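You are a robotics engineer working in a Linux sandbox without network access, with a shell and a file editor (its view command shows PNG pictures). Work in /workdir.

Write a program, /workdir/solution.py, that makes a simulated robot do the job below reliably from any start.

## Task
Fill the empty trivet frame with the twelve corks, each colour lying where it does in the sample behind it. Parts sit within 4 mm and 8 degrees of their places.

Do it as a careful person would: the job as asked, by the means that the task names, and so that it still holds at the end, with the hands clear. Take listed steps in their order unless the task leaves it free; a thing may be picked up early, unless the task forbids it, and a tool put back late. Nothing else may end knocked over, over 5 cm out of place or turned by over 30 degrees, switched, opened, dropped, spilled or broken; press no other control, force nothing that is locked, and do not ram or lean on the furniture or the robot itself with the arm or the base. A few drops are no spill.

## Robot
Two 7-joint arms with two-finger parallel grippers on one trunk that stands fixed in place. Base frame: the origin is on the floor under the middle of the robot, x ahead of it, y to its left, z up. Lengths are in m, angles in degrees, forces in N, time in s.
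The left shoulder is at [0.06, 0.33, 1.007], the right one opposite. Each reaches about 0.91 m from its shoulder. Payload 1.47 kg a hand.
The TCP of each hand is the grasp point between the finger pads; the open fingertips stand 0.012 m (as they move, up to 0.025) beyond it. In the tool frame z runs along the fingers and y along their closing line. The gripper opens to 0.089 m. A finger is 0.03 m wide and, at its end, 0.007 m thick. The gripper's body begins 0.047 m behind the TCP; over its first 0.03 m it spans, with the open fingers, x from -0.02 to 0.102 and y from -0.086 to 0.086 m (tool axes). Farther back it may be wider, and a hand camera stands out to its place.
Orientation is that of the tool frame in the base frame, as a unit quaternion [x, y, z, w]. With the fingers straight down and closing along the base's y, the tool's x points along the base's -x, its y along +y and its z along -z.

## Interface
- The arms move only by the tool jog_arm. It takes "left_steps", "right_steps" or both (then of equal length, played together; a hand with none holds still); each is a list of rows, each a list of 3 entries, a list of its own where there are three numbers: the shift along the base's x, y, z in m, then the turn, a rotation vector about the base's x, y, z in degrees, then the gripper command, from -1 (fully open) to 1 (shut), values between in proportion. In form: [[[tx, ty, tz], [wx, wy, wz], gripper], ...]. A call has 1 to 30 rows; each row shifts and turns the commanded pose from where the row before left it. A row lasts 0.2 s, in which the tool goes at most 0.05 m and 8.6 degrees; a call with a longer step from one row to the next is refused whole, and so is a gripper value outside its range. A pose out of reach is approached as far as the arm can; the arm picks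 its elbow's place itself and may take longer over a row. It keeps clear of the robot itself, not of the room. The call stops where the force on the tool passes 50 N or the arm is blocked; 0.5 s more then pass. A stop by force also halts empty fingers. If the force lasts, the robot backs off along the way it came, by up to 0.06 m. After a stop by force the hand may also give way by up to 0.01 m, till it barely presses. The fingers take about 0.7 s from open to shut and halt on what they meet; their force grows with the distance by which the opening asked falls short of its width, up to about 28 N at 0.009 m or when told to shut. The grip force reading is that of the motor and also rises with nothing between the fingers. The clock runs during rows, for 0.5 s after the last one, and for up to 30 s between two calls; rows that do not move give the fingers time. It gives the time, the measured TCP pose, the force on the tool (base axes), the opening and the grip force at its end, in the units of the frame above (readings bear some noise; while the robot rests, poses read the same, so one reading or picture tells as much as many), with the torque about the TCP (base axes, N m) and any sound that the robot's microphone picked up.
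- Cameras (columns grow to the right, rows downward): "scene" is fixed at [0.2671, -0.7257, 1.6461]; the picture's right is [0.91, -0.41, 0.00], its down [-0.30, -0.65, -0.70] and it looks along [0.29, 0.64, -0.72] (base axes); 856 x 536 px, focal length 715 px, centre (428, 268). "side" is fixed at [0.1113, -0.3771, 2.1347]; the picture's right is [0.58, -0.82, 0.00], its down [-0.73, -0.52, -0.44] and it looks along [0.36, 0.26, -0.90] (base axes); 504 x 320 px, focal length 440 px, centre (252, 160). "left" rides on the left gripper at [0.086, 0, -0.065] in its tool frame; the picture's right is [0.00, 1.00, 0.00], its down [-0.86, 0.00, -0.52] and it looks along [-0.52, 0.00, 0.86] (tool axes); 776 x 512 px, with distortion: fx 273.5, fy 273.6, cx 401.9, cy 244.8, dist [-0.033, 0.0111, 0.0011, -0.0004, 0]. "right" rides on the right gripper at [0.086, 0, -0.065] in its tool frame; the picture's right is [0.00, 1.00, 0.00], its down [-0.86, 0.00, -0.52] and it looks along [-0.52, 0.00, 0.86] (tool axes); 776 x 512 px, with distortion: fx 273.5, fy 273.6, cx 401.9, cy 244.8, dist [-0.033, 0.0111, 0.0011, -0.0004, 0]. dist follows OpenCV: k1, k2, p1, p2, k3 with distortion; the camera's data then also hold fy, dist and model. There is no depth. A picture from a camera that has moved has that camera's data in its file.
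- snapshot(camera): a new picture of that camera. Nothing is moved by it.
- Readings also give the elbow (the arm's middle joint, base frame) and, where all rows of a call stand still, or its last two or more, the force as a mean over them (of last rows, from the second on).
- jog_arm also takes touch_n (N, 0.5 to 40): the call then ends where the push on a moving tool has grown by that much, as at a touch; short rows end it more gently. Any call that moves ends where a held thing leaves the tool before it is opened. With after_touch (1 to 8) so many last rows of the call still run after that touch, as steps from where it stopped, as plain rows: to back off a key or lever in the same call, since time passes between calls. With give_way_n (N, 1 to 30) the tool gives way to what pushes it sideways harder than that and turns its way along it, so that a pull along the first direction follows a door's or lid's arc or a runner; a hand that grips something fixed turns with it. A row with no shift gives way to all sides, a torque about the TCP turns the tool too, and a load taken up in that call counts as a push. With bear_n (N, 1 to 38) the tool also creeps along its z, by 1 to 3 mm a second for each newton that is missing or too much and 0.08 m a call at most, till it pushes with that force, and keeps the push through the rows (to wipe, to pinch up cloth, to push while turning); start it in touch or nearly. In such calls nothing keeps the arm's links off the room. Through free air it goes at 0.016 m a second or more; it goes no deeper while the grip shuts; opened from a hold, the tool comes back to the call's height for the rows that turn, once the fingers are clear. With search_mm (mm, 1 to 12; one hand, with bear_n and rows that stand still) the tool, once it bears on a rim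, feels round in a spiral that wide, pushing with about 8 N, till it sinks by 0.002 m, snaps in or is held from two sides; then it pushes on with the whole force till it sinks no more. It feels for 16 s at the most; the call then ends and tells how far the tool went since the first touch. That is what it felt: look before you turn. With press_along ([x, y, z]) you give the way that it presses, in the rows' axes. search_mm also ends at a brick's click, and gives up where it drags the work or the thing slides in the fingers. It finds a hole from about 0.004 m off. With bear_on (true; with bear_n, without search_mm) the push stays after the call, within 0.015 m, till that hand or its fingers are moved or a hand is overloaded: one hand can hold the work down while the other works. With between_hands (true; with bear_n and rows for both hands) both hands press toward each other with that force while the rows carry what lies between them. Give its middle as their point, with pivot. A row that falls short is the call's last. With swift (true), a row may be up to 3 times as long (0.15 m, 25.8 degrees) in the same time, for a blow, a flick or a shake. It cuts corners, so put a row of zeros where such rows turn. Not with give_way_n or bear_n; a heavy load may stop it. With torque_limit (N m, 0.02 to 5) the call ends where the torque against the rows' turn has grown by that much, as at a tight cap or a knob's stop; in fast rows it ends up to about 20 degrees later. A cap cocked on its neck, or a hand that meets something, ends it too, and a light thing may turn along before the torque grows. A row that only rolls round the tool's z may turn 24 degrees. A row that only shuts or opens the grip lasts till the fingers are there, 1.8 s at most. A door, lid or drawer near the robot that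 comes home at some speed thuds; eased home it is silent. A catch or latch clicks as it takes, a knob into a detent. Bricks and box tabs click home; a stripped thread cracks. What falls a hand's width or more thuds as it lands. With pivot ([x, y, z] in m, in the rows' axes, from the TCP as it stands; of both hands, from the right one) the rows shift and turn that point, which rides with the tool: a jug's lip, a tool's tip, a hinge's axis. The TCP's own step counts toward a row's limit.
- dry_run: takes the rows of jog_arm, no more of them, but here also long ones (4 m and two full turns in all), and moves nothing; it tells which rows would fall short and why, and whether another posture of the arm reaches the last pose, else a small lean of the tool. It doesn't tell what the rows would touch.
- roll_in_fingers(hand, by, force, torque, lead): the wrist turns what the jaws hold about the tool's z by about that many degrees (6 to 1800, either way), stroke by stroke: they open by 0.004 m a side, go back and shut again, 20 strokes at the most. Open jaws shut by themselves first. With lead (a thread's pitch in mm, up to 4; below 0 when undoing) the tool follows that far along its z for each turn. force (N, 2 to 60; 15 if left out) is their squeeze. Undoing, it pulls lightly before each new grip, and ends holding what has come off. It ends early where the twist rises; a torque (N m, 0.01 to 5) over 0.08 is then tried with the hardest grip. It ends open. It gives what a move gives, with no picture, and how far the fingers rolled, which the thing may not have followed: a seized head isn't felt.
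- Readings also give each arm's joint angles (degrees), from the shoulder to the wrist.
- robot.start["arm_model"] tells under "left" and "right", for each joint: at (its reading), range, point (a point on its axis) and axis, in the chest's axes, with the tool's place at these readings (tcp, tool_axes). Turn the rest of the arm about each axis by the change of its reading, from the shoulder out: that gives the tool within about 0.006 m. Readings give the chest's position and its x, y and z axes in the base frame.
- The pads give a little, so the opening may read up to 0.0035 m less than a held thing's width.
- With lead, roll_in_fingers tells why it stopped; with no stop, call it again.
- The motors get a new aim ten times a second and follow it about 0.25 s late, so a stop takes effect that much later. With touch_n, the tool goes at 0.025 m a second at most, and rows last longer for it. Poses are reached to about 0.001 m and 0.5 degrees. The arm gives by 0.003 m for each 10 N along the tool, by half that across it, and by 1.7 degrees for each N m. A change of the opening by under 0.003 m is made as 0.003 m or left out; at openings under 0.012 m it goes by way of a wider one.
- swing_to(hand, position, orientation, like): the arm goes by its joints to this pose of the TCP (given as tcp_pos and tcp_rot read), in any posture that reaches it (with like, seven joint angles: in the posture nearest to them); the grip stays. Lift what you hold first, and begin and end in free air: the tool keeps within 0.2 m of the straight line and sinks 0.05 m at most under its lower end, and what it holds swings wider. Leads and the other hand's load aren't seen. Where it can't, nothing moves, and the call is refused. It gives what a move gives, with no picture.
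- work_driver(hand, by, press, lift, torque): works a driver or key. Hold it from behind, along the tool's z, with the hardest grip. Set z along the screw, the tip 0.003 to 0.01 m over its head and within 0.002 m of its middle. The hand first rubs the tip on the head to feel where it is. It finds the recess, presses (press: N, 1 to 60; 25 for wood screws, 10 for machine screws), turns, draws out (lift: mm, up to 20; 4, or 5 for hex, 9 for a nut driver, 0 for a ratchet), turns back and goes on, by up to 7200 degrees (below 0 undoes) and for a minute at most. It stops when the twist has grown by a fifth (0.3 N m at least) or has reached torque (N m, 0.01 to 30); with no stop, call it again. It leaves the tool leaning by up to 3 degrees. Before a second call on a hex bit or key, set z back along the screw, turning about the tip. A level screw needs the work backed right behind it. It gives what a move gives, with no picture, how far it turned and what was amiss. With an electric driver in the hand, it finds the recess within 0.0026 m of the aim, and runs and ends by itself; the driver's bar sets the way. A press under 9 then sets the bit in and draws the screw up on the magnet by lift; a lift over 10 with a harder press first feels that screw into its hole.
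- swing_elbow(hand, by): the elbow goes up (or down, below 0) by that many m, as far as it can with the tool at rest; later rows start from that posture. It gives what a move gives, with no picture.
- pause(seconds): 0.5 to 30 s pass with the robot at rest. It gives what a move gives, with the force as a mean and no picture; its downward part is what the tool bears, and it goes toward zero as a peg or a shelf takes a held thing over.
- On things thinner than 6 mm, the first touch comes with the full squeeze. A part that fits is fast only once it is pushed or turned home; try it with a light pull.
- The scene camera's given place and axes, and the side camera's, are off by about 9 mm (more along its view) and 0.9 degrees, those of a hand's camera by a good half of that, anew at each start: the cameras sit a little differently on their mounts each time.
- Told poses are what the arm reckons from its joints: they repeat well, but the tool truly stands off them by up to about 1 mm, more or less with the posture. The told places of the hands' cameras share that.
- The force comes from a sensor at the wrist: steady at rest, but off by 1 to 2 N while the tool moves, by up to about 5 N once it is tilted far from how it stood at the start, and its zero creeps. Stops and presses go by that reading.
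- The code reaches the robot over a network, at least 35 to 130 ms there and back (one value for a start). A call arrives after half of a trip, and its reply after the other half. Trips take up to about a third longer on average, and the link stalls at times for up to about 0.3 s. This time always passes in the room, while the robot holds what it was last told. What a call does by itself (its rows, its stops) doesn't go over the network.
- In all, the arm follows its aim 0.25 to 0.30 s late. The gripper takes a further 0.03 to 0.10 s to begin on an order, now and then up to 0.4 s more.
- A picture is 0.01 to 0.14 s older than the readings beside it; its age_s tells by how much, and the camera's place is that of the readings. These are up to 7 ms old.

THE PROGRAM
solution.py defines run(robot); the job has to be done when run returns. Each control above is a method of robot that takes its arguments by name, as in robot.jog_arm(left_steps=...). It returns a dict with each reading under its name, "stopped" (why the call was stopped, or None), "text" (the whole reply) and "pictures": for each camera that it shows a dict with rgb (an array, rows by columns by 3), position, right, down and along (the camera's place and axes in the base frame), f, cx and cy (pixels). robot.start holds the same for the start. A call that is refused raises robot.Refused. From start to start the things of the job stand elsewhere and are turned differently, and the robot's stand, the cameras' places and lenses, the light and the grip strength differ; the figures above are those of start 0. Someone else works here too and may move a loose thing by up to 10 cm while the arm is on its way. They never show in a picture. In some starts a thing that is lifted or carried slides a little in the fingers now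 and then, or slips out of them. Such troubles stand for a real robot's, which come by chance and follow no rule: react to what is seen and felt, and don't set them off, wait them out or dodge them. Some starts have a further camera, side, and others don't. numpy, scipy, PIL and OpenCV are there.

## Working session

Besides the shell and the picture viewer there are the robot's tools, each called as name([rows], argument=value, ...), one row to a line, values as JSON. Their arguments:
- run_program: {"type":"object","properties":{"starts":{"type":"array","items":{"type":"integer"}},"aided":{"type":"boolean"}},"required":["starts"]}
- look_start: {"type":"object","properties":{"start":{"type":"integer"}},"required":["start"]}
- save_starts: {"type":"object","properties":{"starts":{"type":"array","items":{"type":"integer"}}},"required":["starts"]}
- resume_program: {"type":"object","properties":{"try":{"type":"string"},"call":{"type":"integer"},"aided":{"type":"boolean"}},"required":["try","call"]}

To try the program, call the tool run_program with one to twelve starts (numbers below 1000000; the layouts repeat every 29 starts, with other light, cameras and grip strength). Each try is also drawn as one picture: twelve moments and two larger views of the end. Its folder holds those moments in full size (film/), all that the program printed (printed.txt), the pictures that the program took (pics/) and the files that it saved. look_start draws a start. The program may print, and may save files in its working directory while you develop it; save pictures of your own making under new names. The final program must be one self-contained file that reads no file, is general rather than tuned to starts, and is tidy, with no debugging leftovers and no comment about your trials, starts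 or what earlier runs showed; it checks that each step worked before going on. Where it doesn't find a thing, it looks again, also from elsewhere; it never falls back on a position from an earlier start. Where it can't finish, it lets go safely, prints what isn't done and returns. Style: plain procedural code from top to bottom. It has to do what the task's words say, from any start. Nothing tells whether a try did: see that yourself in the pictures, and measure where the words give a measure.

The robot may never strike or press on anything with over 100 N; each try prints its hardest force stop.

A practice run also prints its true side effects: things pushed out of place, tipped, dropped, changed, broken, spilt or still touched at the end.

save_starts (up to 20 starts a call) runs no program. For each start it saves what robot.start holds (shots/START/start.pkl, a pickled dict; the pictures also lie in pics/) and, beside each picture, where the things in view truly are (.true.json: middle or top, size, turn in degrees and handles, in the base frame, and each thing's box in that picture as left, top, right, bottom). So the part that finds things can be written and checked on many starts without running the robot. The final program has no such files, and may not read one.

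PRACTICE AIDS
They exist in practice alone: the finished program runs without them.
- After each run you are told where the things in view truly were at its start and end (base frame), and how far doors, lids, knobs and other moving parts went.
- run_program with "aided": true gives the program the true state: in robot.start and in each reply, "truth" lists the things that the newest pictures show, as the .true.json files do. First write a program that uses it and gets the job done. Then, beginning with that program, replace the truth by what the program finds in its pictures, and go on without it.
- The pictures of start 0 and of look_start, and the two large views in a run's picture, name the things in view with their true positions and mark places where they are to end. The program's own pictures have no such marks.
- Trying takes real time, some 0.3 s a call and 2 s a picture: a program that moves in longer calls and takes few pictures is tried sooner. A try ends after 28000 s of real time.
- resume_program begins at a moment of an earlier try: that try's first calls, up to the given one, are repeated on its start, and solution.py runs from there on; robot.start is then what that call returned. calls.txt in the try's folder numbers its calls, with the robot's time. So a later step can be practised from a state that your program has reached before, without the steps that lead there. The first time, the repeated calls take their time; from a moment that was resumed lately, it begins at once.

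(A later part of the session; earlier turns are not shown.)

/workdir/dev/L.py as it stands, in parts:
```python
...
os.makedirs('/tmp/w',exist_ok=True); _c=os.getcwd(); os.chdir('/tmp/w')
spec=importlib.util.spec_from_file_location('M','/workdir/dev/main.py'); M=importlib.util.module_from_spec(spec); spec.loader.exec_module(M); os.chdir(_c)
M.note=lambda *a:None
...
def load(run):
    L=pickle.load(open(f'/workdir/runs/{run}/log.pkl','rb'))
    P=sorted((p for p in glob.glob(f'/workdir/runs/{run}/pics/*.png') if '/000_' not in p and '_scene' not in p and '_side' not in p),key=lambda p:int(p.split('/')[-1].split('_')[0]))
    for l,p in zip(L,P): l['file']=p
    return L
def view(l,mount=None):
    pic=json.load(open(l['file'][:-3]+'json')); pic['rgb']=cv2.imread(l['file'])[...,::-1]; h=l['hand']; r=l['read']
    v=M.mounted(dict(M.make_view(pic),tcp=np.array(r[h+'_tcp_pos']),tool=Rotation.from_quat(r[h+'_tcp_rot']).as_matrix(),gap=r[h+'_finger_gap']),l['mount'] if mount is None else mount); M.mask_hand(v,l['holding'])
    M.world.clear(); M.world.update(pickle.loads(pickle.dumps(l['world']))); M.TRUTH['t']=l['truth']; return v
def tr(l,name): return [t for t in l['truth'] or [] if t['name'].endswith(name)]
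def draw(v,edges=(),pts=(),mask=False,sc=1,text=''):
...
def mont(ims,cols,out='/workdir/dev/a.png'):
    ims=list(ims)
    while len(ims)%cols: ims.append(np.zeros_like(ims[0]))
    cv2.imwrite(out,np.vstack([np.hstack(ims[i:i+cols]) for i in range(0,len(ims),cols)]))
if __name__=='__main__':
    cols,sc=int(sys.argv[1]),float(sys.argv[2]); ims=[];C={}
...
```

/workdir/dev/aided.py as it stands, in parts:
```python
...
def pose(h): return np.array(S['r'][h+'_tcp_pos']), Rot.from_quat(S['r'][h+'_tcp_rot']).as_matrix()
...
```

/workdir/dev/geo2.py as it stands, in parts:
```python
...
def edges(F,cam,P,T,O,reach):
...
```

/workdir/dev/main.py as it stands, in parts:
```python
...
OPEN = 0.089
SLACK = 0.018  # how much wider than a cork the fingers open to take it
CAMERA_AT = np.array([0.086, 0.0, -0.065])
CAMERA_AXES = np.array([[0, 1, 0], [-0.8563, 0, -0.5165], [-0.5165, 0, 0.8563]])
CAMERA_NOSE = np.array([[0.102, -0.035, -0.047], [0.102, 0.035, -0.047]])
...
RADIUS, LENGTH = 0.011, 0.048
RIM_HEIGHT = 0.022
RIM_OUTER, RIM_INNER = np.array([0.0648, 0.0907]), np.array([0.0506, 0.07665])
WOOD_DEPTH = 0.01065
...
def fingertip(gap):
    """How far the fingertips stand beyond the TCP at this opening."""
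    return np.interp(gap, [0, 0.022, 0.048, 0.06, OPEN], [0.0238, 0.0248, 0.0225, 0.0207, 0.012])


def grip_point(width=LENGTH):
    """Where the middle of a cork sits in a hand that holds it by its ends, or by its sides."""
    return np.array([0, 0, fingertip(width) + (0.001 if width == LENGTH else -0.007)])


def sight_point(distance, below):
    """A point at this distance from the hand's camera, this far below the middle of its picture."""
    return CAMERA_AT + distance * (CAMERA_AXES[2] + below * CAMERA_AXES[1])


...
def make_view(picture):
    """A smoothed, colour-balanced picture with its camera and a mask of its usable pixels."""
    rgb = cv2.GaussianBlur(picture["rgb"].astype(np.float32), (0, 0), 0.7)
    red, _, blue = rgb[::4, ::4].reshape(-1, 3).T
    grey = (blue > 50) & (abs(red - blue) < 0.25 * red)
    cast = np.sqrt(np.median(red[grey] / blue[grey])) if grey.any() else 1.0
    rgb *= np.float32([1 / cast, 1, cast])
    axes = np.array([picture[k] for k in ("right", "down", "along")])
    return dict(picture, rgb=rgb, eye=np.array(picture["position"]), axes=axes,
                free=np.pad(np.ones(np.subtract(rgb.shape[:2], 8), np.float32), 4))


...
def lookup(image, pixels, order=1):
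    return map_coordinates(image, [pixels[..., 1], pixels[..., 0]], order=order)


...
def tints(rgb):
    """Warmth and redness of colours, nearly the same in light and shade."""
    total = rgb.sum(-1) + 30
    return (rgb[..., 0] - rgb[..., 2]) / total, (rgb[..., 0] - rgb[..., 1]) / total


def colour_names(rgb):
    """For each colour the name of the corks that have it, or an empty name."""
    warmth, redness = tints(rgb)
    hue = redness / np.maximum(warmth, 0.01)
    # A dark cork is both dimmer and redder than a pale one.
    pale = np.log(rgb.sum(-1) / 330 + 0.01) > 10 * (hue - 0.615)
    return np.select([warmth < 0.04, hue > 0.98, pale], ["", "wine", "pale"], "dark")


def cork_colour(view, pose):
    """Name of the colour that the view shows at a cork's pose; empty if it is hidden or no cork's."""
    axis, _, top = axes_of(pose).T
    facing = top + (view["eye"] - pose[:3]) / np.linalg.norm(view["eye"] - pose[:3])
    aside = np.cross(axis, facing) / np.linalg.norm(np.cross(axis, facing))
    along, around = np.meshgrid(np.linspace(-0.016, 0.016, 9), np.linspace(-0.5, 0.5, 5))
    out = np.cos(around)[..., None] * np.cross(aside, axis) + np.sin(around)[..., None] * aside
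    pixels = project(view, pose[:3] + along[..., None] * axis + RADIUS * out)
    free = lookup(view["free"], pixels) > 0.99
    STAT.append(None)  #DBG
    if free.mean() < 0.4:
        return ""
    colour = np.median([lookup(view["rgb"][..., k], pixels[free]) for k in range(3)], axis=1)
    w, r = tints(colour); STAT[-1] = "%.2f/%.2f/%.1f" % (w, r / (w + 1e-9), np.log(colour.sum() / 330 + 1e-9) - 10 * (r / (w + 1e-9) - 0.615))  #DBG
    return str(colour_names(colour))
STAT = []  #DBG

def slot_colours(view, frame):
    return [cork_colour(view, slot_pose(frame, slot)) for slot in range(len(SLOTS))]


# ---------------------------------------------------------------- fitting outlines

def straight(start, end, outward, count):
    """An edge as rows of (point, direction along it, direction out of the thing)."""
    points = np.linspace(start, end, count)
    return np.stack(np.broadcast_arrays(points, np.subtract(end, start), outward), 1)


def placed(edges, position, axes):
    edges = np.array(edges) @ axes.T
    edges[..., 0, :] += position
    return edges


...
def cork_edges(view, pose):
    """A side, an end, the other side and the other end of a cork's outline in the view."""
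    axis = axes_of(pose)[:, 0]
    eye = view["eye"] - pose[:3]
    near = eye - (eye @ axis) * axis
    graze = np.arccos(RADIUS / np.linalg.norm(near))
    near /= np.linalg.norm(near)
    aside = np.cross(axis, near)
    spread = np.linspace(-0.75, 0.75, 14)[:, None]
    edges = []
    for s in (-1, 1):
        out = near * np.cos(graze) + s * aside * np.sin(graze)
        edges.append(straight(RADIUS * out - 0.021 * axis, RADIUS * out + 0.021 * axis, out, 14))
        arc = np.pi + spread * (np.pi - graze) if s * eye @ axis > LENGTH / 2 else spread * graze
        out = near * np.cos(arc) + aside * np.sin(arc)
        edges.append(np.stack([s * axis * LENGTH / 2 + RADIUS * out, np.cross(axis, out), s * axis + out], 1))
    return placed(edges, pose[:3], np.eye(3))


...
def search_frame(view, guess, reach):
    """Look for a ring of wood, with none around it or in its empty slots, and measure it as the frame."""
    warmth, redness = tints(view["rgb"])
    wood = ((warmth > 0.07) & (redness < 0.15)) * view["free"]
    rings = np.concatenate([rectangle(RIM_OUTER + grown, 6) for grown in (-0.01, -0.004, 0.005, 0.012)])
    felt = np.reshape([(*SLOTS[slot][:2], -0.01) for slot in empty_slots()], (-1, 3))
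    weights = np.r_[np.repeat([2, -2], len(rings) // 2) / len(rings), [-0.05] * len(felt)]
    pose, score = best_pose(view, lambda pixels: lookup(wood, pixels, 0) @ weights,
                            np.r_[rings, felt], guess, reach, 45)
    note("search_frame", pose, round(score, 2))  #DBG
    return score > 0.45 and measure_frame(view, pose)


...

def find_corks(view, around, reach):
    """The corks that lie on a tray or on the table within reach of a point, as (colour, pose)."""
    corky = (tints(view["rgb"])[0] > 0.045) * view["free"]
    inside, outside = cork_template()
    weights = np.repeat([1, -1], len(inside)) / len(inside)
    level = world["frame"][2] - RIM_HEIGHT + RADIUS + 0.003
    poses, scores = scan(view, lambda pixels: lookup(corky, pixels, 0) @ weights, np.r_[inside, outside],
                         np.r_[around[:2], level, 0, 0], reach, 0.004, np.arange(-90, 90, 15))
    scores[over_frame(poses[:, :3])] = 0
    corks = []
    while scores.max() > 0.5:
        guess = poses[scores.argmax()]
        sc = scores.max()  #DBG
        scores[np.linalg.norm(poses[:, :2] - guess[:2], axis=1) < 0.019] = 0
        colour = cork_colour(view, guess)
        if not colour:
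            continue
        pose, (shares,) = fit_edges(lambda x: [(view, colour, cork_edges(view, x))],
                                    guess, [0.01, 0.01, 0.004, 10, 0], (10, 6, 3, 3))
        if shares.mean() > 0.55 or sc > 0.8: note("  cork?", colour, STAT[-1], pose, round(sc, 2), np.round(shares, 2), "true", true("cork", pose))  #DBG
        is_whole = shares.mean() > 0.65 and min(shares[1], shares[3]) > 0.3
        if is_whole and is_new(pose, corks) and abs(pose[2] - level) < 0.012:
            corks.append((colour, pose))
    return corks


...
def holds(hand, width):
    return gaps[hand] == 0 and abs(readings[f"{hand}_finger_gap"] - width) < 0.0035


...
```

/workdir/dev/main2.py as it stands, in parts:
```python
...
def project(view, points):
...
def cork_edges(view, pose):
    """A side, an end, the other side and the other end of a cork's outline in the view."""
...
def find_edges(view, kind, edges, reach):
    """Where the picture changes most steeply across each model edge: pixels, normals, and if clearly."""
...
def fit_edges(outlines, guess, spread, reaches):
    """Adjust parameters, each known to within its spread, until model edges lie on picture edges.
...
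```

View /workdir/dev/a.png

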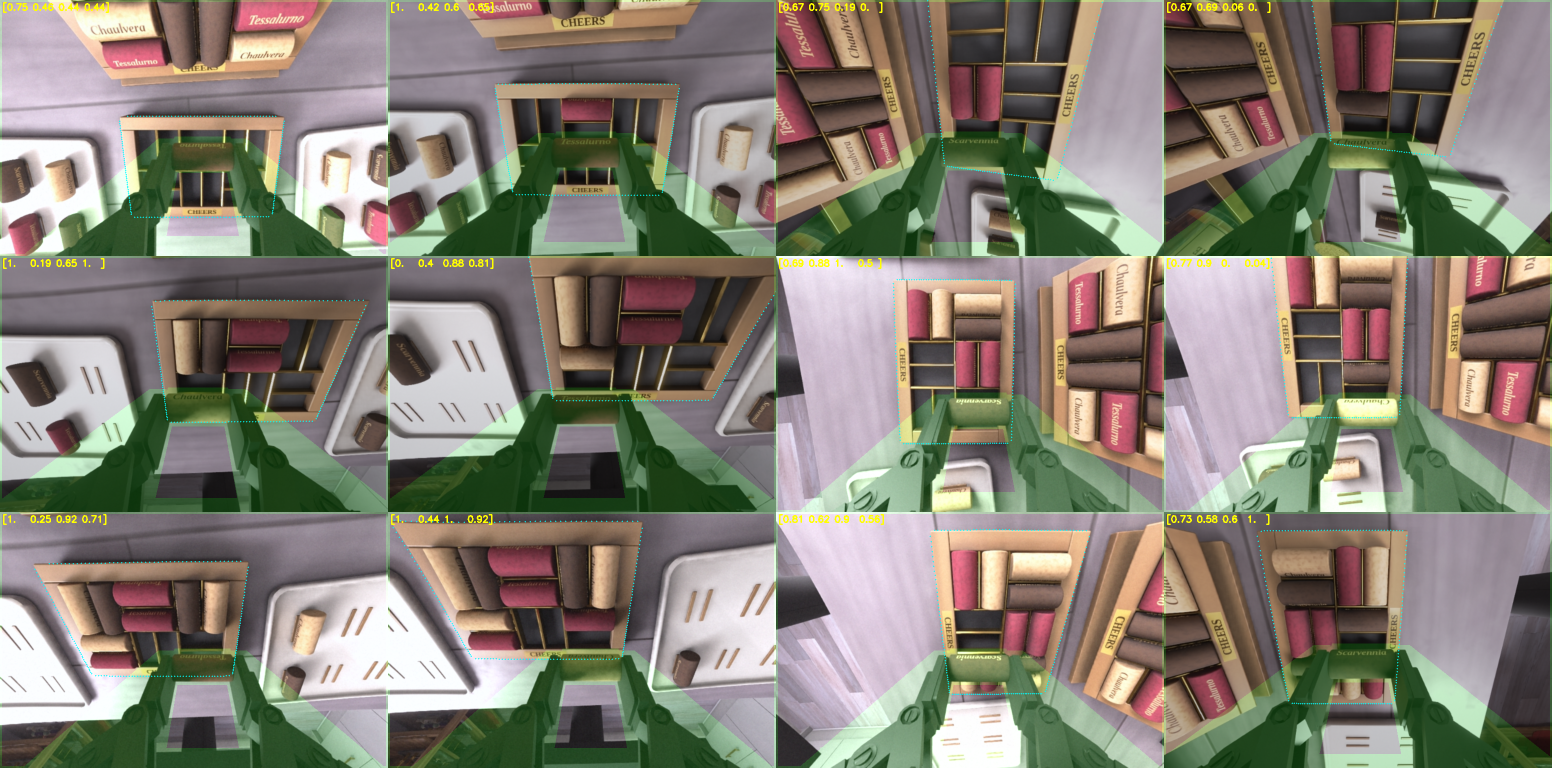

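```bash
cd /workdir && grep -h -B4 "fell short)" runs/014*/log.txt runs/013*/log.txt | cut -c1-190; echo; awk '$1>500 && $1<516' runs/014_start10/log.txt | cut -c1-190 | tail; python - <<'E'
import sys; sys.path.insert(0,'dev')
from L import *
L=load('014_start10'); print([(i,l['read']['time']) for i,l in enumerate(L) if 505<l['read']['time']<516])
E
python dev/L.py 2 1 014_start10:66,68 014_start2:163,35
```

```text
 665.6    jog right [ 0.674 -0.173  0.836] err [-0.1 -0.5 -0.1] gap 0.0659 F [0.3, -0.6, 0.3] J [ 15  40   0  83   0  58 -56]  
 667.4    jog right [ 0.674 -0.173  0.806] err [ 0.3 -0.3  0.2] gap 0.0659 F [1.6, -0.9, 0.6] J [ 15  42   0  84   0  54 -56]  
 673.0    gap 0 0.0448 28.3 
 674.4    jog right [ 0.677 -0.173  0.87 ] err [ -3.9   0.6 -17.6] gap 0.0 F [0.1, -0.4, 0.1] J [ 15  38   0  82   0  60 -56]  
 674.4 SETBACK the right hand did not get where it was going (fell short)
--
 268.9    jog left [0.57  0.076 0.811] err [0.2 0.  0.3] gap 0.0657 F [-0.4, -0.3, -0.4] J [ 19  30   8 103  -5  47 -63]  
 270.9    gap 0 0.0333 19.2 
 273.9    gap 0.066 0.066 0.0 
 275.3    jog left [0.563 0.073 0.869] err [  7.6   2.9 -11.8] gap 0.066 F [-0.4, -0.6, -0.5] J [ 19  26   9 102  -5  53 -64]  
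 275.3 SETBACK the left hand did not get where it was going (fell short)
--
1689.8    jog left [0.67  0.057 0.816] err [-0.5 -0.4 -0.2] gap 0.0663 F [-0.3, 0.5, 0.3] J [ 20  49   7  70  -6  61 -70]  
1691.4    gap 0 0.0 22.7 
1693.3    gap 0.066 0.0659 0.0 
1694.7    jog left [0.675 0.057 0.871] err [-5.6 -0.6 -8.7] gap 0.0659 F [-0.1, 0.5, 0.2] J [ 20  46   7  68  -5  66 -70]  
1694.7 SETBACK the left hand did not get where it was going (fell short)
--
 402.9    jog left [ 0.621 -0.12   0.812] err [ 0.1 -0.4 10.9] gap 0.0 F [0.0, -0.4, 0.3] J [ 32  64  15  44 -11  71 -49] stopped in row 9 (left hand): TOUCH; the commanded pose now lies on 
 402.9 PROBE 11 5.9
 403.9    jog left [ 0.621 -0.12   0.837] err [-1.   0.  -0.7] gap 0.0 F [-0.4, -0.3, -0.4] J [ 31  61  15  47 -11  70 -49]  
 404.9    jog left [ 0.659 -0.121  0.837] err [-21.6   0.3   0.6] gap 0.0 F [0.0, -0.5, -0.4] J [ 34  74  14  22 -10  82 -52]  
 404.9 SETBACK the left hand did not get where it was going (fell short)

 501.6 JOB left 5 ('wine', array([ 0.5807,  0.1465,  0.7697, 38.6175,  0.    ]))
 504.6    jog left [0.58  0.147 0.833] err [ 0.6  0.1 -0.6] gap 0.066 F [-0.8, 0.2, -0.2] J [  2  25  18 109 -10  46 -26]  
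 504.6 look 55
 504.6   cork? wine 0.20/1.18/-6.2 [ 0.5796  0.148   0.77   37.8401  0.    ] 0.79 [1.   0.64 0.79 1.  ] true [0.58, 0.147, 0.771, 39.0, 90]
 508.5    jog left [0.58  0.148 0.837] err [-0.6  1.1 -0.2] gap 0.0399 F [-0.8, 0.0, -0.3] J [ 16  24   4 108  -2  48  58]  
 510.4    jog left [0.58  0.148 0.807] err [0.1 0.2 0.2] gap 0.0399 F [-0.6, 0.0, -0.3] J [ 16  27   3 109  -2  44  59]  
 511.6    gap 0 0.0 17.5 
 512.8    gap 0.039999999999999994 0.0399 0.1 
 514.3    jog left [0.58  0.147 0.852] err [-0.4  0.5  0.2] gap 0.0399 F [-0.8, 0.1, -0.4] J [ 16  23   4 107  -2  51  58]  
 514.3 SETBACK a cork lies where the fingers cannot take it
[]
```

View /workdir/dev/a.png

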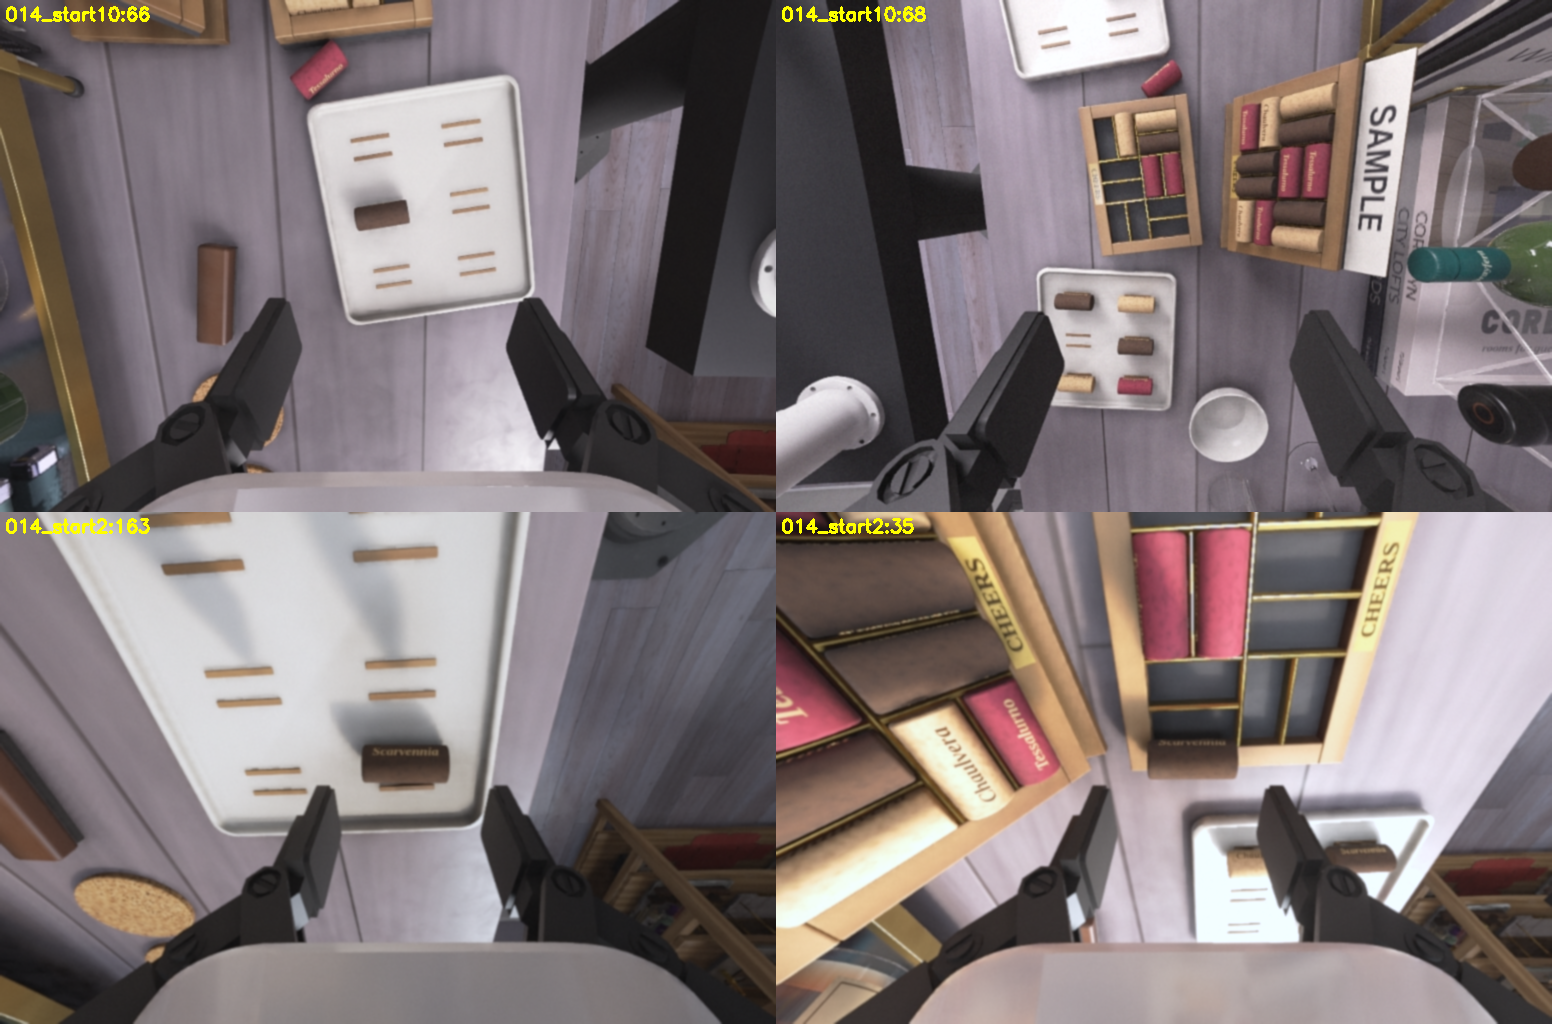

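```bash
cd /workdir && python - <<'E'
s=open('dev/main.py').read()
def rep(a,b,n=1):
    global s
    assert s.count(a)==n,(s.count(a),a); s=s.replace(a,b)
def between(a,b,new):
    global s
    i=s.index(a); j=s.index(b,i); s=s[:i]+new+s[j:]

rep('''SLACK = 0.018  # how much wider than a cork the fingers open to take it
''','''SLACK = 0.018  # how much wider than a cork the fingers open to take it
SQUEEZE = 0.013  # how much narrower than a cork they are told to shut
''')
rep('''RIM_HEIGHT = 0.022
''','''OUTLINE = 0.985  # a cork's rounded edges make it look this much smaller
TABLE_TINT = np.array([1, 0.95, 1])
RIM_HEIGHT = 0.022
''')
rep('''fingertip(width) + (0.001 if width == LENGTH else -0.007)])''','''fingertip(width) - (0 if width == LENGTH else 0.007)])''')
between('''    red, _, blue = rgb[::4''','''    axes = np.array([picture[k]''','''    sparse = rgb[::4, ::4].reshape(-1, 3)
    red, _, blue = sparse.T
    grey = sparse[(blue > 50) & (red < 245) & (abs(red - blue) < 0.25 * red)]
    if len(grey):
        rgb *= np.float32(TABLE_TINT / np.median(grey / grey[:, ::2].mean(1, keepdims=True), axis=0))
''')
between('''def colour_names(rgb):''','''def cork_colour''','''def colour_names(rgb, expected=""):
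    """For each colour the name of the corks that have it, or an empty name.

    A pale cork is brighter and yellower than a dark one. In deep shade it comes close to a
    dark one, so it gets the benefit of the doubt where it is expected.
    """
    warmth, redness = tints(rgb)
    hue = redness / np.maximum(warmth, 0.01)
    brightness = rgb.sum(-1)
    pale = np.log(brightness / 330 + 0.01) / 10 - hue > (-0.64 if expected == "pale" else -0.56)
    return np.select([brightness > 640, warmth < 0.04, hue > 0.98, pale], ["pale", "", "wine", "pale"], "dark")


''')
rep('def cork_colour(view, pose):','def cork_colour(view, pose, expected=""):')
rep('np.log(colour.sum() / 330 + 1e-9) - 10 * (r / (w + 1e-9) - 0.615))','np.log(colour.sum() / 330 + 1e-9) - 10 * (r / (w + 1e-9) - 0.56))')
rep('return str(colour_names(colour))','return str(colour_names(colour, expected))')
between('''def slot_colours(view, frame):''','''# ---------------------------------------------------------------- fitting''','')
rep('''    return placed(edges, pose[:3], np.eye(3))''','''    return placed(edges, pose[:3], OUTLINE * np.eye(3))''')
rep('''def find_corks(view, around, reach):''','''def find_corks(view, around, reach, expected=""):''')
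rep('''colour = cork_colour(view, guess)''','''colour = cork_colour(view, guess, expected)''')
open('dev/main.py','w').write(s)
E
cat > dev/h4.py <<'E'
"""benchmark of find_corks on logged close looks and survey looks"""
import sys; sys.path.insert(0,'dev')
from L import *
from multiprocessing import Pool
def cases(runs):
    C=[]
    for run in sum((sorted(glob.glob('runs/'+a+'*')) for a in runs),[]):
        for i,l in enumerate(load(run[5:])):
            h=l['hand']; r=l['read']
            if abs(r[h+'_finger_gap']-.066)<.003 and l['truth'] and 'file' in l: C.append((run[5:],i,l))
    return C
def one(c):
    run,i,l=c; v=view(l); t=min(tr(l,' cork'),key=lambda t:np.linalg.norm(np.array(t['centre'])-v['tcp']-v['tool']@[0,0,.063]))
    if t['centre'][2]>0.777: return None
    g=np.r_[t['centre'],t['yaw']+90,0]; name=t['name'][:4]; out=[]
    rng=np.random.default_rng(i)
    for k in range(3):
        S=[p for n,p in M.find_corks(v,g+np.r_[rng.normal(0,.002,3),rng.normal(0,3),0],0.012,name) if n==name]
        out.append((run,i,name,*(np.r_[(S[0][:3]-g[:3])@v['tool']*1e3,(S[0][3]-g[3]+90)%180-90] if S else [np.nan]*4)))
    return out
def report(C):
    with Pool(8) as P: E=sum((e for e in P.map(one,C) if e),[])
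    for c in ('pale','dark','wine'):
        a=np.array([e[3:] for e in E if e[2]==c]); print(c,len(a),'miss',np.isnan(a[:,0]).sum(),'mean',np.nanmean(a,0).round(2),'sd',np.nanstd(a,0).round(2),'max',np.nanmax(abs(a),0).round(1))
    print('  bad',sorted({e[:3] for e in E if np.isnan(e[3]) or abs(np.array(e[3:6])).max()>2.5 or abs(e[6])>5}))
if __name__=='__main__': report(cases(sys.argv[1:]))
E
nproc; python dev/h4.py 012 014
```

```text
2
pale 147 miss 0 mean [ 0.07 -0.05 -0.35 -0.27] sd [0.46 0.36 0.37 1.5 ] max [ 1.2  1.2  1.6 10.3]
dark 147 miss 14 mean [ 0.05 -0.07 -0.38 -0.08] sd [0.5  0.44 0.36 0.43] max [1.2 1.  1.1 1.3]
wine 171 miss 0 mean [-0.32 -0.02  0.14 -0.12] sd [0.54 0.44 0.54 0.49] max [1.6 1.  1.1 1.3]
  bad [('014_start1', 134, 'pale'), ('014_start2', 163, 'dark'), ('014_start2', 175, 'dark'), ('014_start2', 187, 'dark'), ('014_start2', 199, 'dark'), ('014_start2', 213, 'dark')]
```

```bash
cd /workdir && cat > dev/h5.py <<'E'
import sys; sys.path.insert(0,'dev')
from L import *
ims=[]
for run,i in (('014_start2',163),('014_start1',134),('012_start14',15),('012_start8',17)):
    L=load(run); l=L[i]
    while abs(l['read'][l['hand']+'_finger_gap']-.066)>.003: i+=1; l=L[i]
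    v=view(l); t=min(tr(l,' cork'),key=lambda t:np.linalg.norm(np.array(t['centre'])-v['tcp']-v['tool']@[0,0,.063])); g=np.r_[t['centre'],t['yaw']+90,0]
    p,(sh,)=M.fit_edges(lambda x:[(v,t['name'][:4],M.cork_edges(v,x))],g,[0.01,0.01,0.004,10,0],(10,6,3,3)); print(g,p,sh)
    px,_,ok=M.find_edges(v,t['name'][:4],M.cork_edges(v,g),6)
    im=draw(v,[M.cork_edges(v,g)],sc=5)
    for u in px[ok]: cv2.circle(im,tuple(((u+.5)*5).astype(int)),2,(0,0,255),-1)
    c=(M.project(v,g[:3])*5).astype(int); ims.append(im[c[1]-200:c[1]+200,c[0]-350:c[0]+350])
mont(ims,2)
E
python dev/h5.py
```

```text
[ 0.579  0.328  0.776 -2.     0.   ] [0.58  0.329 0.777 0.399 0.   ] [0.286 1.    0.357 0.857]
[  0.641  -0.287   0.776 193.      0.   ] [  0.641  -0.287   0.777 182.79    0.   ] [1. 1. 1. 1.]
[ 0.737  0.17   0.776 -4.     0.   ] [ 0.737  0.17   0.777 -4.285  0.   ] [1. 1. 1. 1.]
[0.757 0.208 0.776 1.    0.   ] [0.757 0.208 0.776 1.307 0.   ] [1. 1. 1. 1.]
```

View /workdir/dev/a.png

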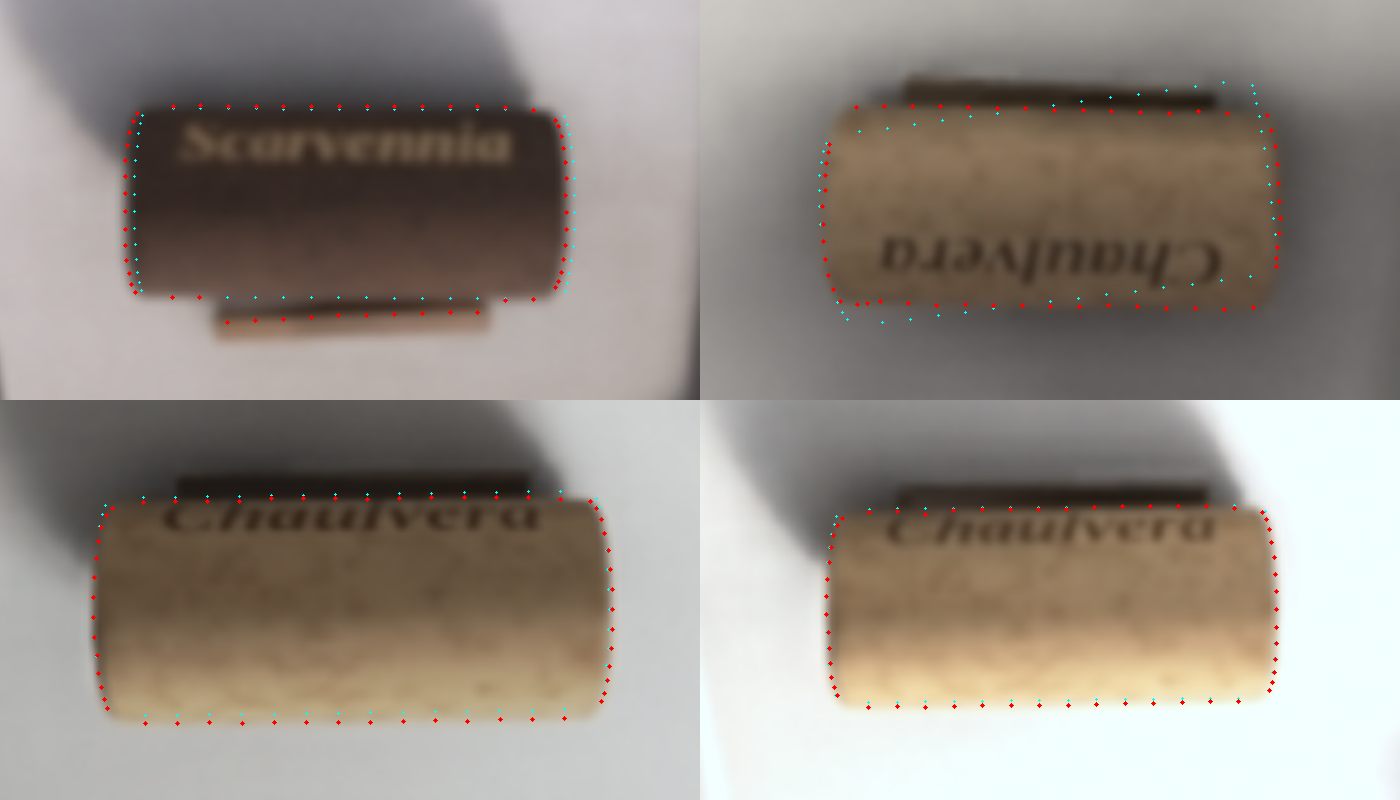

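```bash
cd /workdir && cat > dev/h6.py <<'E'
import sys; sys.path.insert(0,'dev')
from L import *
import h4
from multiprocessing import Pool
def scases(runs):
    C=[]
    for run in sum((sorted(glob.glob('runs/'+a+'*')) for a in runs),[]):
        T=open(run+'/log.txt').read().splitlines(); L=load(run[5:]); n=0
        for k,line in enumerate(T[:-1]):
            w=line.split()
            if w[1:2]==['look'] and 'cork?' in T[k+1]:
                l=L[int(w[2])]
                if l['read'][l['hand']+'_finger_gap']>.08 and l['truth'] and 'file' in l and n<5: C.append((run[5:],int(w[2]),l)); n+=1
    return C
def sone(c):
    run,i,l=c; v=view(l); target=v['tcp']+v['tool']@M.sight_point(.24,-.15); F=M.find_corks(v,target,.2); out=[]
    T=tr(l,' cork')
    for n,p in F:
        t=min(T,key=lambda t:np.linalg.norm(t['centre']-p[:3]),default=None)
        d=np.linalg.norm(t['centre']-p[:3]) if t else 1
        out.append((run,i,'false' if d>.015 else 'colour' if t['name'][:4]!=n else 'ok',n,d,p))
    for t in T:
        g=np.r_[t['centre'],t['yaw']+90,0]
        if g[2]<.777 and abs(g[:2]-target[:2]).max()<.19 and M.lookup(v['free'],M.project(v,M.cork_edges(v,g)[...,0,:])).min()>.99 and not any(np.linalg.norm(p[:3]-g[:3])<.015 for _,p in F): out.append((run,i,'miss',t['name'][:4],0,g))
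    return out
def sreport(C):
    with Pool(2) as P: E=sum(P.map(sone,C),[])
    d=np.array([e[4] for e in E if e[2]=='ok']); print('survey views',len(C),'ok',len(d),'err',(np.percentile(d,[50,95,100])*1e3).round(1))
    for e in E:
        if e[2]!='ok': print('   ',e)
if __name__=='__main__':
    sreport(scases(sys.argv[1:])); h4.report(h4.cases(sys.argv[1:]))
E
time python dev/h6.py 012 014 | cut -c1-200
python - <<'E'
s=open('dev/main.py').read()
a='''        edges.append(straight(RADIUS * out - 0.021 * axis, RADIUS * out + 0.021 * axis, out, 14))
'''
b='''        # The middle of a side is left out, as the tray's rails and the lettering run along it.
        edges.append(np.concatenate([straight(RADIUS * out + 0.015 * end, RADIUS * out + 0.0215 * end, out, 7)
                                     for end in (axis, -axis)]))
'''
assert a in s; open('dev/main.py','w').write(s.replace(a,b))
E
python dev/h6.py 012 014 | cut -c1-200
```

```text
survey views 55 ok 266 err [ 2.1  7.9 10.9]
    ('014_start2', 17, 'miss', 'pale', 0, array([0.665, 0.222, 0.776, 1.   , 0.   ]))
    ('014_start2', 28, 'miss', 'pale', 0, array([0.665, 0.222, 0.776, 1.   , 0.   ]))
    ('014_start8', 15, 'miss', 'pale', 0, array([0.67 , 0.33 , 0.776, 1.   , 0.   ]))
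pale 147 miss 0 mean [ 0.07 -0.05 -0.35 -0.27] sd [0.46 0.36 0.37 1.5 ] max [ 1.2  1.2  1.6 10.3]
dark 147 miss 14 mean [ 0.05 -0.07 -0.38 -0.08] sd [0.5  0.44 0.36 0.43] max [1.2 1.  1.1 1.3]
wine 171 miss 0 mean [-0.32 -0.02  0.14 -0.12] sd [0.54 0.44 0.54 0.49] max [1.6 1.  1.1 1.3]
  bad [('014_start1', 134, 'pale'), ('014_start2', 163, 'dark'), ('014_start2', 175, 'dark'), ('014_start2', 187, 'dark'), ('014_start2', 199, 'dark'), ('014_start2', 213, 'dark')]
survey views 55 ok 265 err [ 2.2  8.1 11.1]
    ('012_start8', 9, 'miss', 'pale', 0, array([0.67 , 0.33 , 0.776, 1.   , 0.   ]))
    ('014_start2', 17, 'miss', 'pale', 0, array([0.665, 0.222, 0.776, 1.   , 0.   ]))
    ('014_start2', 28, 'miss', 'pale', 0, array([0.665, 0.222, 0.776, 1.   , 0.   ]))
    ('014_start8', 15, 'miss', 'pale', 0, array([0.67 , 0.33 , 0.776, 1.   , 0.   ]))
pale 147 miss 0 mean [ 0.08 -0.05 -0.34 -0.29] sd [0.47 0.36 0.37 1.49] max [ 1.1  1.2  1.6 10.3]
dark 147 miss 6 mean [ 0.11 -0.08 -0.48  0.21] sd [0.62 0.45 0.46 1.73] max [ 1.9  1.   2.2 10.2]
wine 171 miss 2 mean [-0.38 -0.03  0.19 -0.09] sd [0.53 0.44 0.54 0.44] max [1.6 1.  1.3 1.1]
  bad [('014_start1', 134, 'pale'), ('014_start10', 71, 'wine'), ('014_start2', 163, 'dark'), ('014_start2', 175, 'dark'), ('014_start2', 199, 'dark'), ('014_start2', 213, 'dark')]
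real	0m26.150s
user	0m46.730s
sys	0m4.418s
```

```bash
cd /workdir && cat > dev/h5.py <<'E'
import sys; sys.path.insert(0,'dev')
from L import *
ims=[]; M.note=lambda *a:print('   ',*a)
for run,i,g in (('014_start2',17,[0.665,0.222]),('014_start8',15,[.67,.33]),('012_start8',9,[.67,.33]),('014_start10',71,[.58,.147]),('014_start2',163,[.579,.328]),('014_start2',213,None)):
    L=load(run); l=L[i]; v=view(l)
    g=np.r_[g,.776] if g else v['tcp']+v['tool']@[0,0,.063]
    t=min(tr(l,' cork'),key=lambda t:np.linalg.norm(np.array(t['centre'])-g)); g=np.r_[t['centre'],t['yaw']+90,0]
    print(run,i,g); M.find_corks(v,g,.012,t['name'][:4])
    px,_,ok=M.find_edges(v,t['name'][:4],M.cork_edges(v,g),6)
    im=draw(v,[M.cork_edges(v,g)],sc=4)
    for u in px[ok]: cv2.circle(im,tuple(((u+.5)*4).astype(int)),2,(0,0,255),-1)
    c=(M.project(v,g[:3])*4).astype(int); ims.append(im[c[1]-180:c[1]+180,c[0]-250:c[0]+250])
mont(ims,3)
E
python dev/h5.py | cut -c1-170
```

```text
014_start2 17 [0.665 0.222 0.776 1.    0.   ]
014_start8 15 [0.67  0.33  0.776 1.    0.   ]
      cork? pale 0.10/0.32/3.0 [0.671 0.331 0.776 1.162 0.   ] 0.88 [0.21 0.79 1.   1.  ] true [0.67, 0.33, 0.776, 1.0, 90]
012_start8 9 [0.67  0.33  0.776 1.    0.   ]
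      cork? pale 0.13/0.42/1.9 [0.671 0.33  0.776 1.011 0.   ] 0.96 [0.21 0.86 1.   1.  ] true [0.67, 0.33, 0.776, 1.0, 90]
014_start10 71 [ 0.583  0.145  0.771 38.     0.   ]
      cork? wine 0.17/1.24/-7.2 [ 0.582  0.147  0.775 25.002  0.   ] 0.75 [0.5  0.64 0.86 0.57] true [0.583, 0.145, 0.771, 38.0, 90]
014_start2 163 [ 0.579  0.328  0.776 -2.     0.   ]
      cork? dark 0.12/0.69/-1.7 [0.579 0.33  0.778 8.227 0.   ] 1.0 [0.79 0.79 0.79 0.71] true [0.579, 0.328, 0.776, -2.0, 90]
014_start2 213 [  0.719   0.145   0.771 182.      0.   ]
```

View /workdir/dev/a.png

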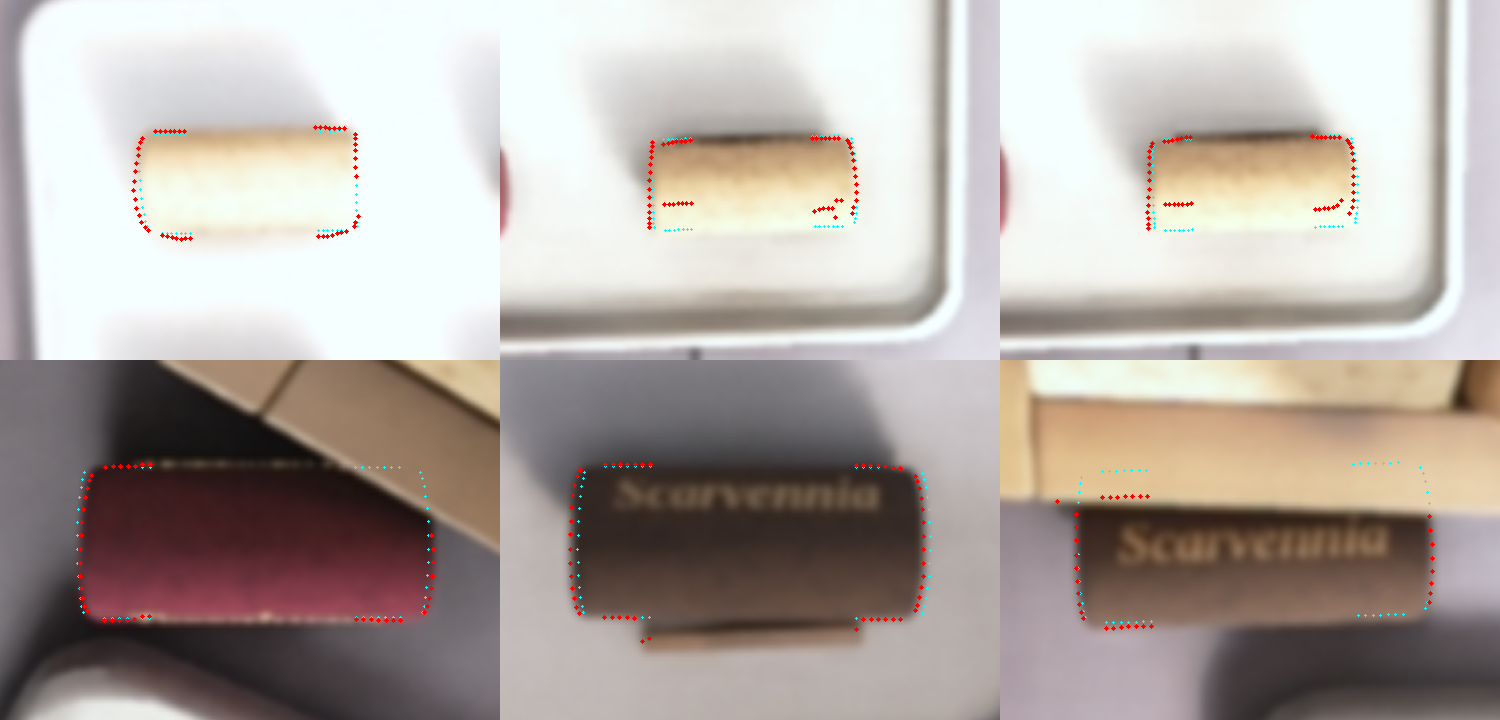

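```bash
cd /workdir && python - <<'E'
s=open('dev/main.py').read()
def rep(a,b,n=1):
    global s
    assert s.count(a)==n,(s.count(a),a); s=s.replace(a,b)
rep('''    if len(grey):
        rgb *= np.float32(TABLE_TINT / np.median(grey / grey[:, ::2].mean(1, keepdims=True), axis=0))
''','''    if len(grey):
        gains = np.float32(TABLE_TINT / np.median(grey / grey[:, ::2].mean(1, keepdims=True), axis=0))
        rgb = np.minimum(rgb * gains, 255 * gains.min())
''')
rep('''def colour_names(rgb, expected=""):''','''def is_corky(rgb):
    """Whether colours are warm enough for a cork; one that is overexposed need hardly be."""
    return tints(rgb)[0] > np.interp(rgb.sum(-1), [600, 700], [0.042, 0.01])


def colour_names(rgb, expected=""):''')
rep('''    brightness = rgb.sum(-1)
    pale = np.log(brightness / 330''','''    brightness = rgb.sum(-1)
    pale = np.log(brightness / 330''')
rep('np.select([brightness > 640, warmth < 0.04, hue','np.select([brightness > 640, ~is_corky(rgb), hue')
rep('''    corky = (tints(view["rgb"])[0] > 0.045) * view["free"]''','''    corky = is_corky(view["rgb"]) * view["free"]''')
rep('''    warmth, redness = tints(view["rgb"])
    features = np.log((view["rgb"].sum(-1) + 30) / 330), 5 * (redness - 0.1)
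    corky = (warmth > 0.04) * view["free"]''','''    features = np.log((view["rgb"].sum(-1) + 30) / 330), 5 * tints(view["rgb"])[1]
    corky = is_corky(view["rgb"]) * view["free"]''')
rep('''                                    guess, [0.01, 0.01, 0.004, 10, 0], (10, 6, 3, 3))''','''                                    guess, [0.01, 0.01, 0.002, 10, 0], (0.9 * radius, 0.5 * radius, 6, 3, 3))''')
rep('''        pose, (shares,) = fit_edges(lambda x: [(view, colour, cork_edges(view, x))],''','''        radius = RADIUS * view["f"] / np.linalg.norm(guess[:3] - view["eye"])
        pose, (shares,) = fit_edges(lambda x: [(view, colour, cork_edges(view, x))],''')
open('dev/main.py','w').write(s)
E
python dev/h6.py 012 014 | cut -c1-200; sed -i 's/guess, \[0.01, 0.01, 0.002, 10, 0\]/guess, [0.01, 0.01, 0.001, 10, 0]/' dev/main.py;  python dev/h6.py 012 014 | cut -c1-200
```

```text
survey views 55 ok 255 err [1.8 5.  7.3]
    ('012_start11', 28, 'miss', 'dark', 0, array([ 0.652, -0.156,  0.776, -3.   ,  0.   ]))
    ('012_start11', 28, 'miss', 'pale', 0, array([ 0.736, -0.159,  0.776, -3.   ,  0.   ]))
    ('012_start9', 9, 'miss', 'dark', 0, array([0.595, 0.169, 0.776, 4.   , 0.   ]))
    ('012_start9', 18, 'miss', 'pale', 0, array([0.599, 0.108, 0.776, 4.   , 0.   ]))
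    ('014_start1', 9, 'miss', 'dark', 0, array([0.536, 0.053, 0.776, 1.   , 0.   ]))
    ('014_start1', 9, 'miss', 'pale', 0, array([0.62 , 0.054, 0.776, 1.   , 0.   ]))
    ('014_start1', 9, 'miss', 'wine', 0, array([0.535, 0.115, 0.776, 1.   , 0.   ]))
    ('014_start1', 9, 'miss', 'dark', 0, array([0.619, 0.116, 0.776, 1.   , 0.   ]))
    ('014_start1', 12, 'miss', 'wine', 0, array([ 0.558, -0.35 ,  0.776,  1.   ,  0.   ]))
    ('014_start1', 12, 'miss', 'dark', 0, array([ 0.642, -0.349,  0.776,  1.   ,  0.   ]))
    ('014_start1', 12, 'miss', 'pale', 0, array([ 0.559, -0.412,  0.776,  1.   ,  0.   ]))
    ('014_start1', 12, 'miss', 'wine', 0, array([ 0.643, -0.411,  0.776,  1.   ,  0.   ]))
    ('014_start1', 13, 'miss', 'dark', 0, array([ 0.557, -0.288,  0.776,  1.   ,  0.   ]))
    ('014_start1', 13, 'miss', 'pale', 0, array([ 0.641, -0.287,  0.776,  1.   ,  0.   ]))
pale 147 miss 0 mean [ 0.03 -0.05 -0.25 -0.29] sd [0.48 0.36 0.37 1.5 ] max [ 1.1  1.2  1.4 10.3]
dark 147 miss 8 mean [ 0.11 -0.11 -0.34 -0.09] sd [0.52 0.47 0.34 0.43] max [1.2 1.  1.  1.1]
wine 171 miss 0 mean [-0.38 -0.02  0.2  -0.09] sd [0.55 0.44 0.56 0.43] max [1.6 1.  1.2 1.1]
  bad [('014_start1', 134, 'pale'), ('014_start2', 148, 'dark'), ('014_start2', 160, 'dark'), ('014_start2', 213, 'dark')]
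survey views 55 ok 255 err [1.6 2.9 4. ]
    ('012_start11', 28, 'miss', 'dark', 0, array([ 0.652, -0.156,  0.776, -3.   ,  0.   ]))
    ('012_start11', 28, 'miss', 'pale', 0, array([ 0.736, -0.159,  0.776, -3.   ,  0.   ]))
    ('012_start9', 9, 'miss', 'dark', 0, array([0.595, 0.169, 0.776, 4.   , 0.   ]))
    ('012_start9', 18, 'miss', 'pale', 0, array([0.599, 0.108, 0.776, 4.   , 0.   ]))
    ('014_start1', 9, 'miss', 'dark', 0, array([0.536, 0.053, 0.776, 1.   , 0.   ]))
    ('014_start1', 9, 'miss', 'pale', 0, array([0.62 , 0.054, 0.776, 1.   , 0.   ]))
    ('014_start1', 9, 'miss', 'wine', 0, array([0.535, 0.115, 0.776, 1.   , 0.   ]))
    ('014_start1', 9, 'miss', 'dark', 0, array([0.619, 0.116, 0.776, 1.   , 0.   ]))
    ('014_start1', 12, 'miss', 'wine', 0, array([ 0.558, -0.35 ,  0.776,  1.   ,  0.   ]))
    ('014_start1', 12, 'miss', 'dark', 0, array([ 0.642, -0.349,  0.776,  1.   ,  0.   ]))
    ('014_start1', 12, 'miss', 'pale', 0, array([ 0.559, -0.412,  0.776,  1.   ,  0.   ]))
    ('014_start1', 12, 'miss', 'wine', 0, array([ 0.643, -0.411,  0.776,  1.   ,  0.   ]))
    ('014_start1', 13, 'miss', 'dark', 0, array([ 0.557, -0.288,  0.776,  1.   ,  0.   ]))
    ('014_start1', 13, 'miss', 'pale', 0, array([ 0.641, -0.287,  0.776,  1.   ,  0.   ]))
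pale 147 miss 0 mean [-0.15 -0.06 -0.   -0.29] sd [0.47 0.36 0.33 1.5 ] max [ 1.1  1.2  0.8 10.3]
dark 147 miss 8 mean [-0.1  -0.12 -0.05 -0.09] sd [0.52 0.47 0.29 0.44] max [1.5 1.  0.7 1.2]
wine 171 miss 0 mean [-0.41 -0.02  0.24 -0.08] sd [0.68 0.44 0.72 0.41] max [1.6 1.  1.6 1. ]
  bad [('014_start1', 134, 'pale'), ('014_start2', 148, 'dark'), ('014_start2', 160, 'dark'), ('014_start2', 213, 'dark')]
```

```bash
cd /workdir && python - <<'E'
s=open('dev/main.py').read()
def rep(a,b,n=1):
    global s
    assert s.count(a)==n,(s.count(a),a); s=s.replace(a,b)
rep('''def is_corky(rgb):
    """Whether colours are warm enough for a cork; one that is overexposed need hardly be."""
    return tints(rgb)[0] > np.interp(rgb.sum(-1), [600, 700], [0.042, 0.01])
''','''def corkiness(view):
    """For each pixel, from 0 to 1, how surely it is warm enough in colour for a cork."""
    return np.clip(tints(view["rgb"])[0] / 0.07, 0, 1) * view["free"]
''')
rep('~is_corky(rgb)','warmth < 0.04')
rep('''    corky = is_corky(view["rgb"]) * view["free"]''','''    corky = corkiness(view)''',2)
rep('while scores.max() > 0.5:','while scores.max() > 0.35:')
rep('[0.01, 0.01, 0.001, 10, 0]','[0.01, 0.01, 0.0015, 10, 0]')
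open('dev/main.py','w').write(s)
E
time python dev/h6.py 012 014 | cut -c1-200; python dev/L.py 2 1 014_start1:9 012_start11:28
```

```text
survey views 55 ok 268 err [1.7 3.8 5.5]
    ('014_start8', 15, 'miss', 'pale', 0, array([0.67 , 0.33 , 0.776, 1.   , 0.   ]))
pale 147 miss 0 mean [-0.02 -0.05 -0.18 -0.28] sd [0.48 0.36 0.36 1.5 ] max [ 1.   1.2  1.2 10.3]
dark 147 miss 3 mean [ 0.06 -0.12 -0.27 -0.08] sd [0.5  0.46 0.32 0.42] max [1.3 1.  0.9 1. ]
wine 171 miss 0 mean [-0.39 -0.02  0.21 -0.08] sd [0.58 0.44 0.59 0.43] max [1.5 1.  1.2 1. ]
  bad [('014_start1', 134, 'pale'), ('014_start2', 213, 'dark')]
real	0m38.809s
user	1m9.963s
sys	0m5.614s
```

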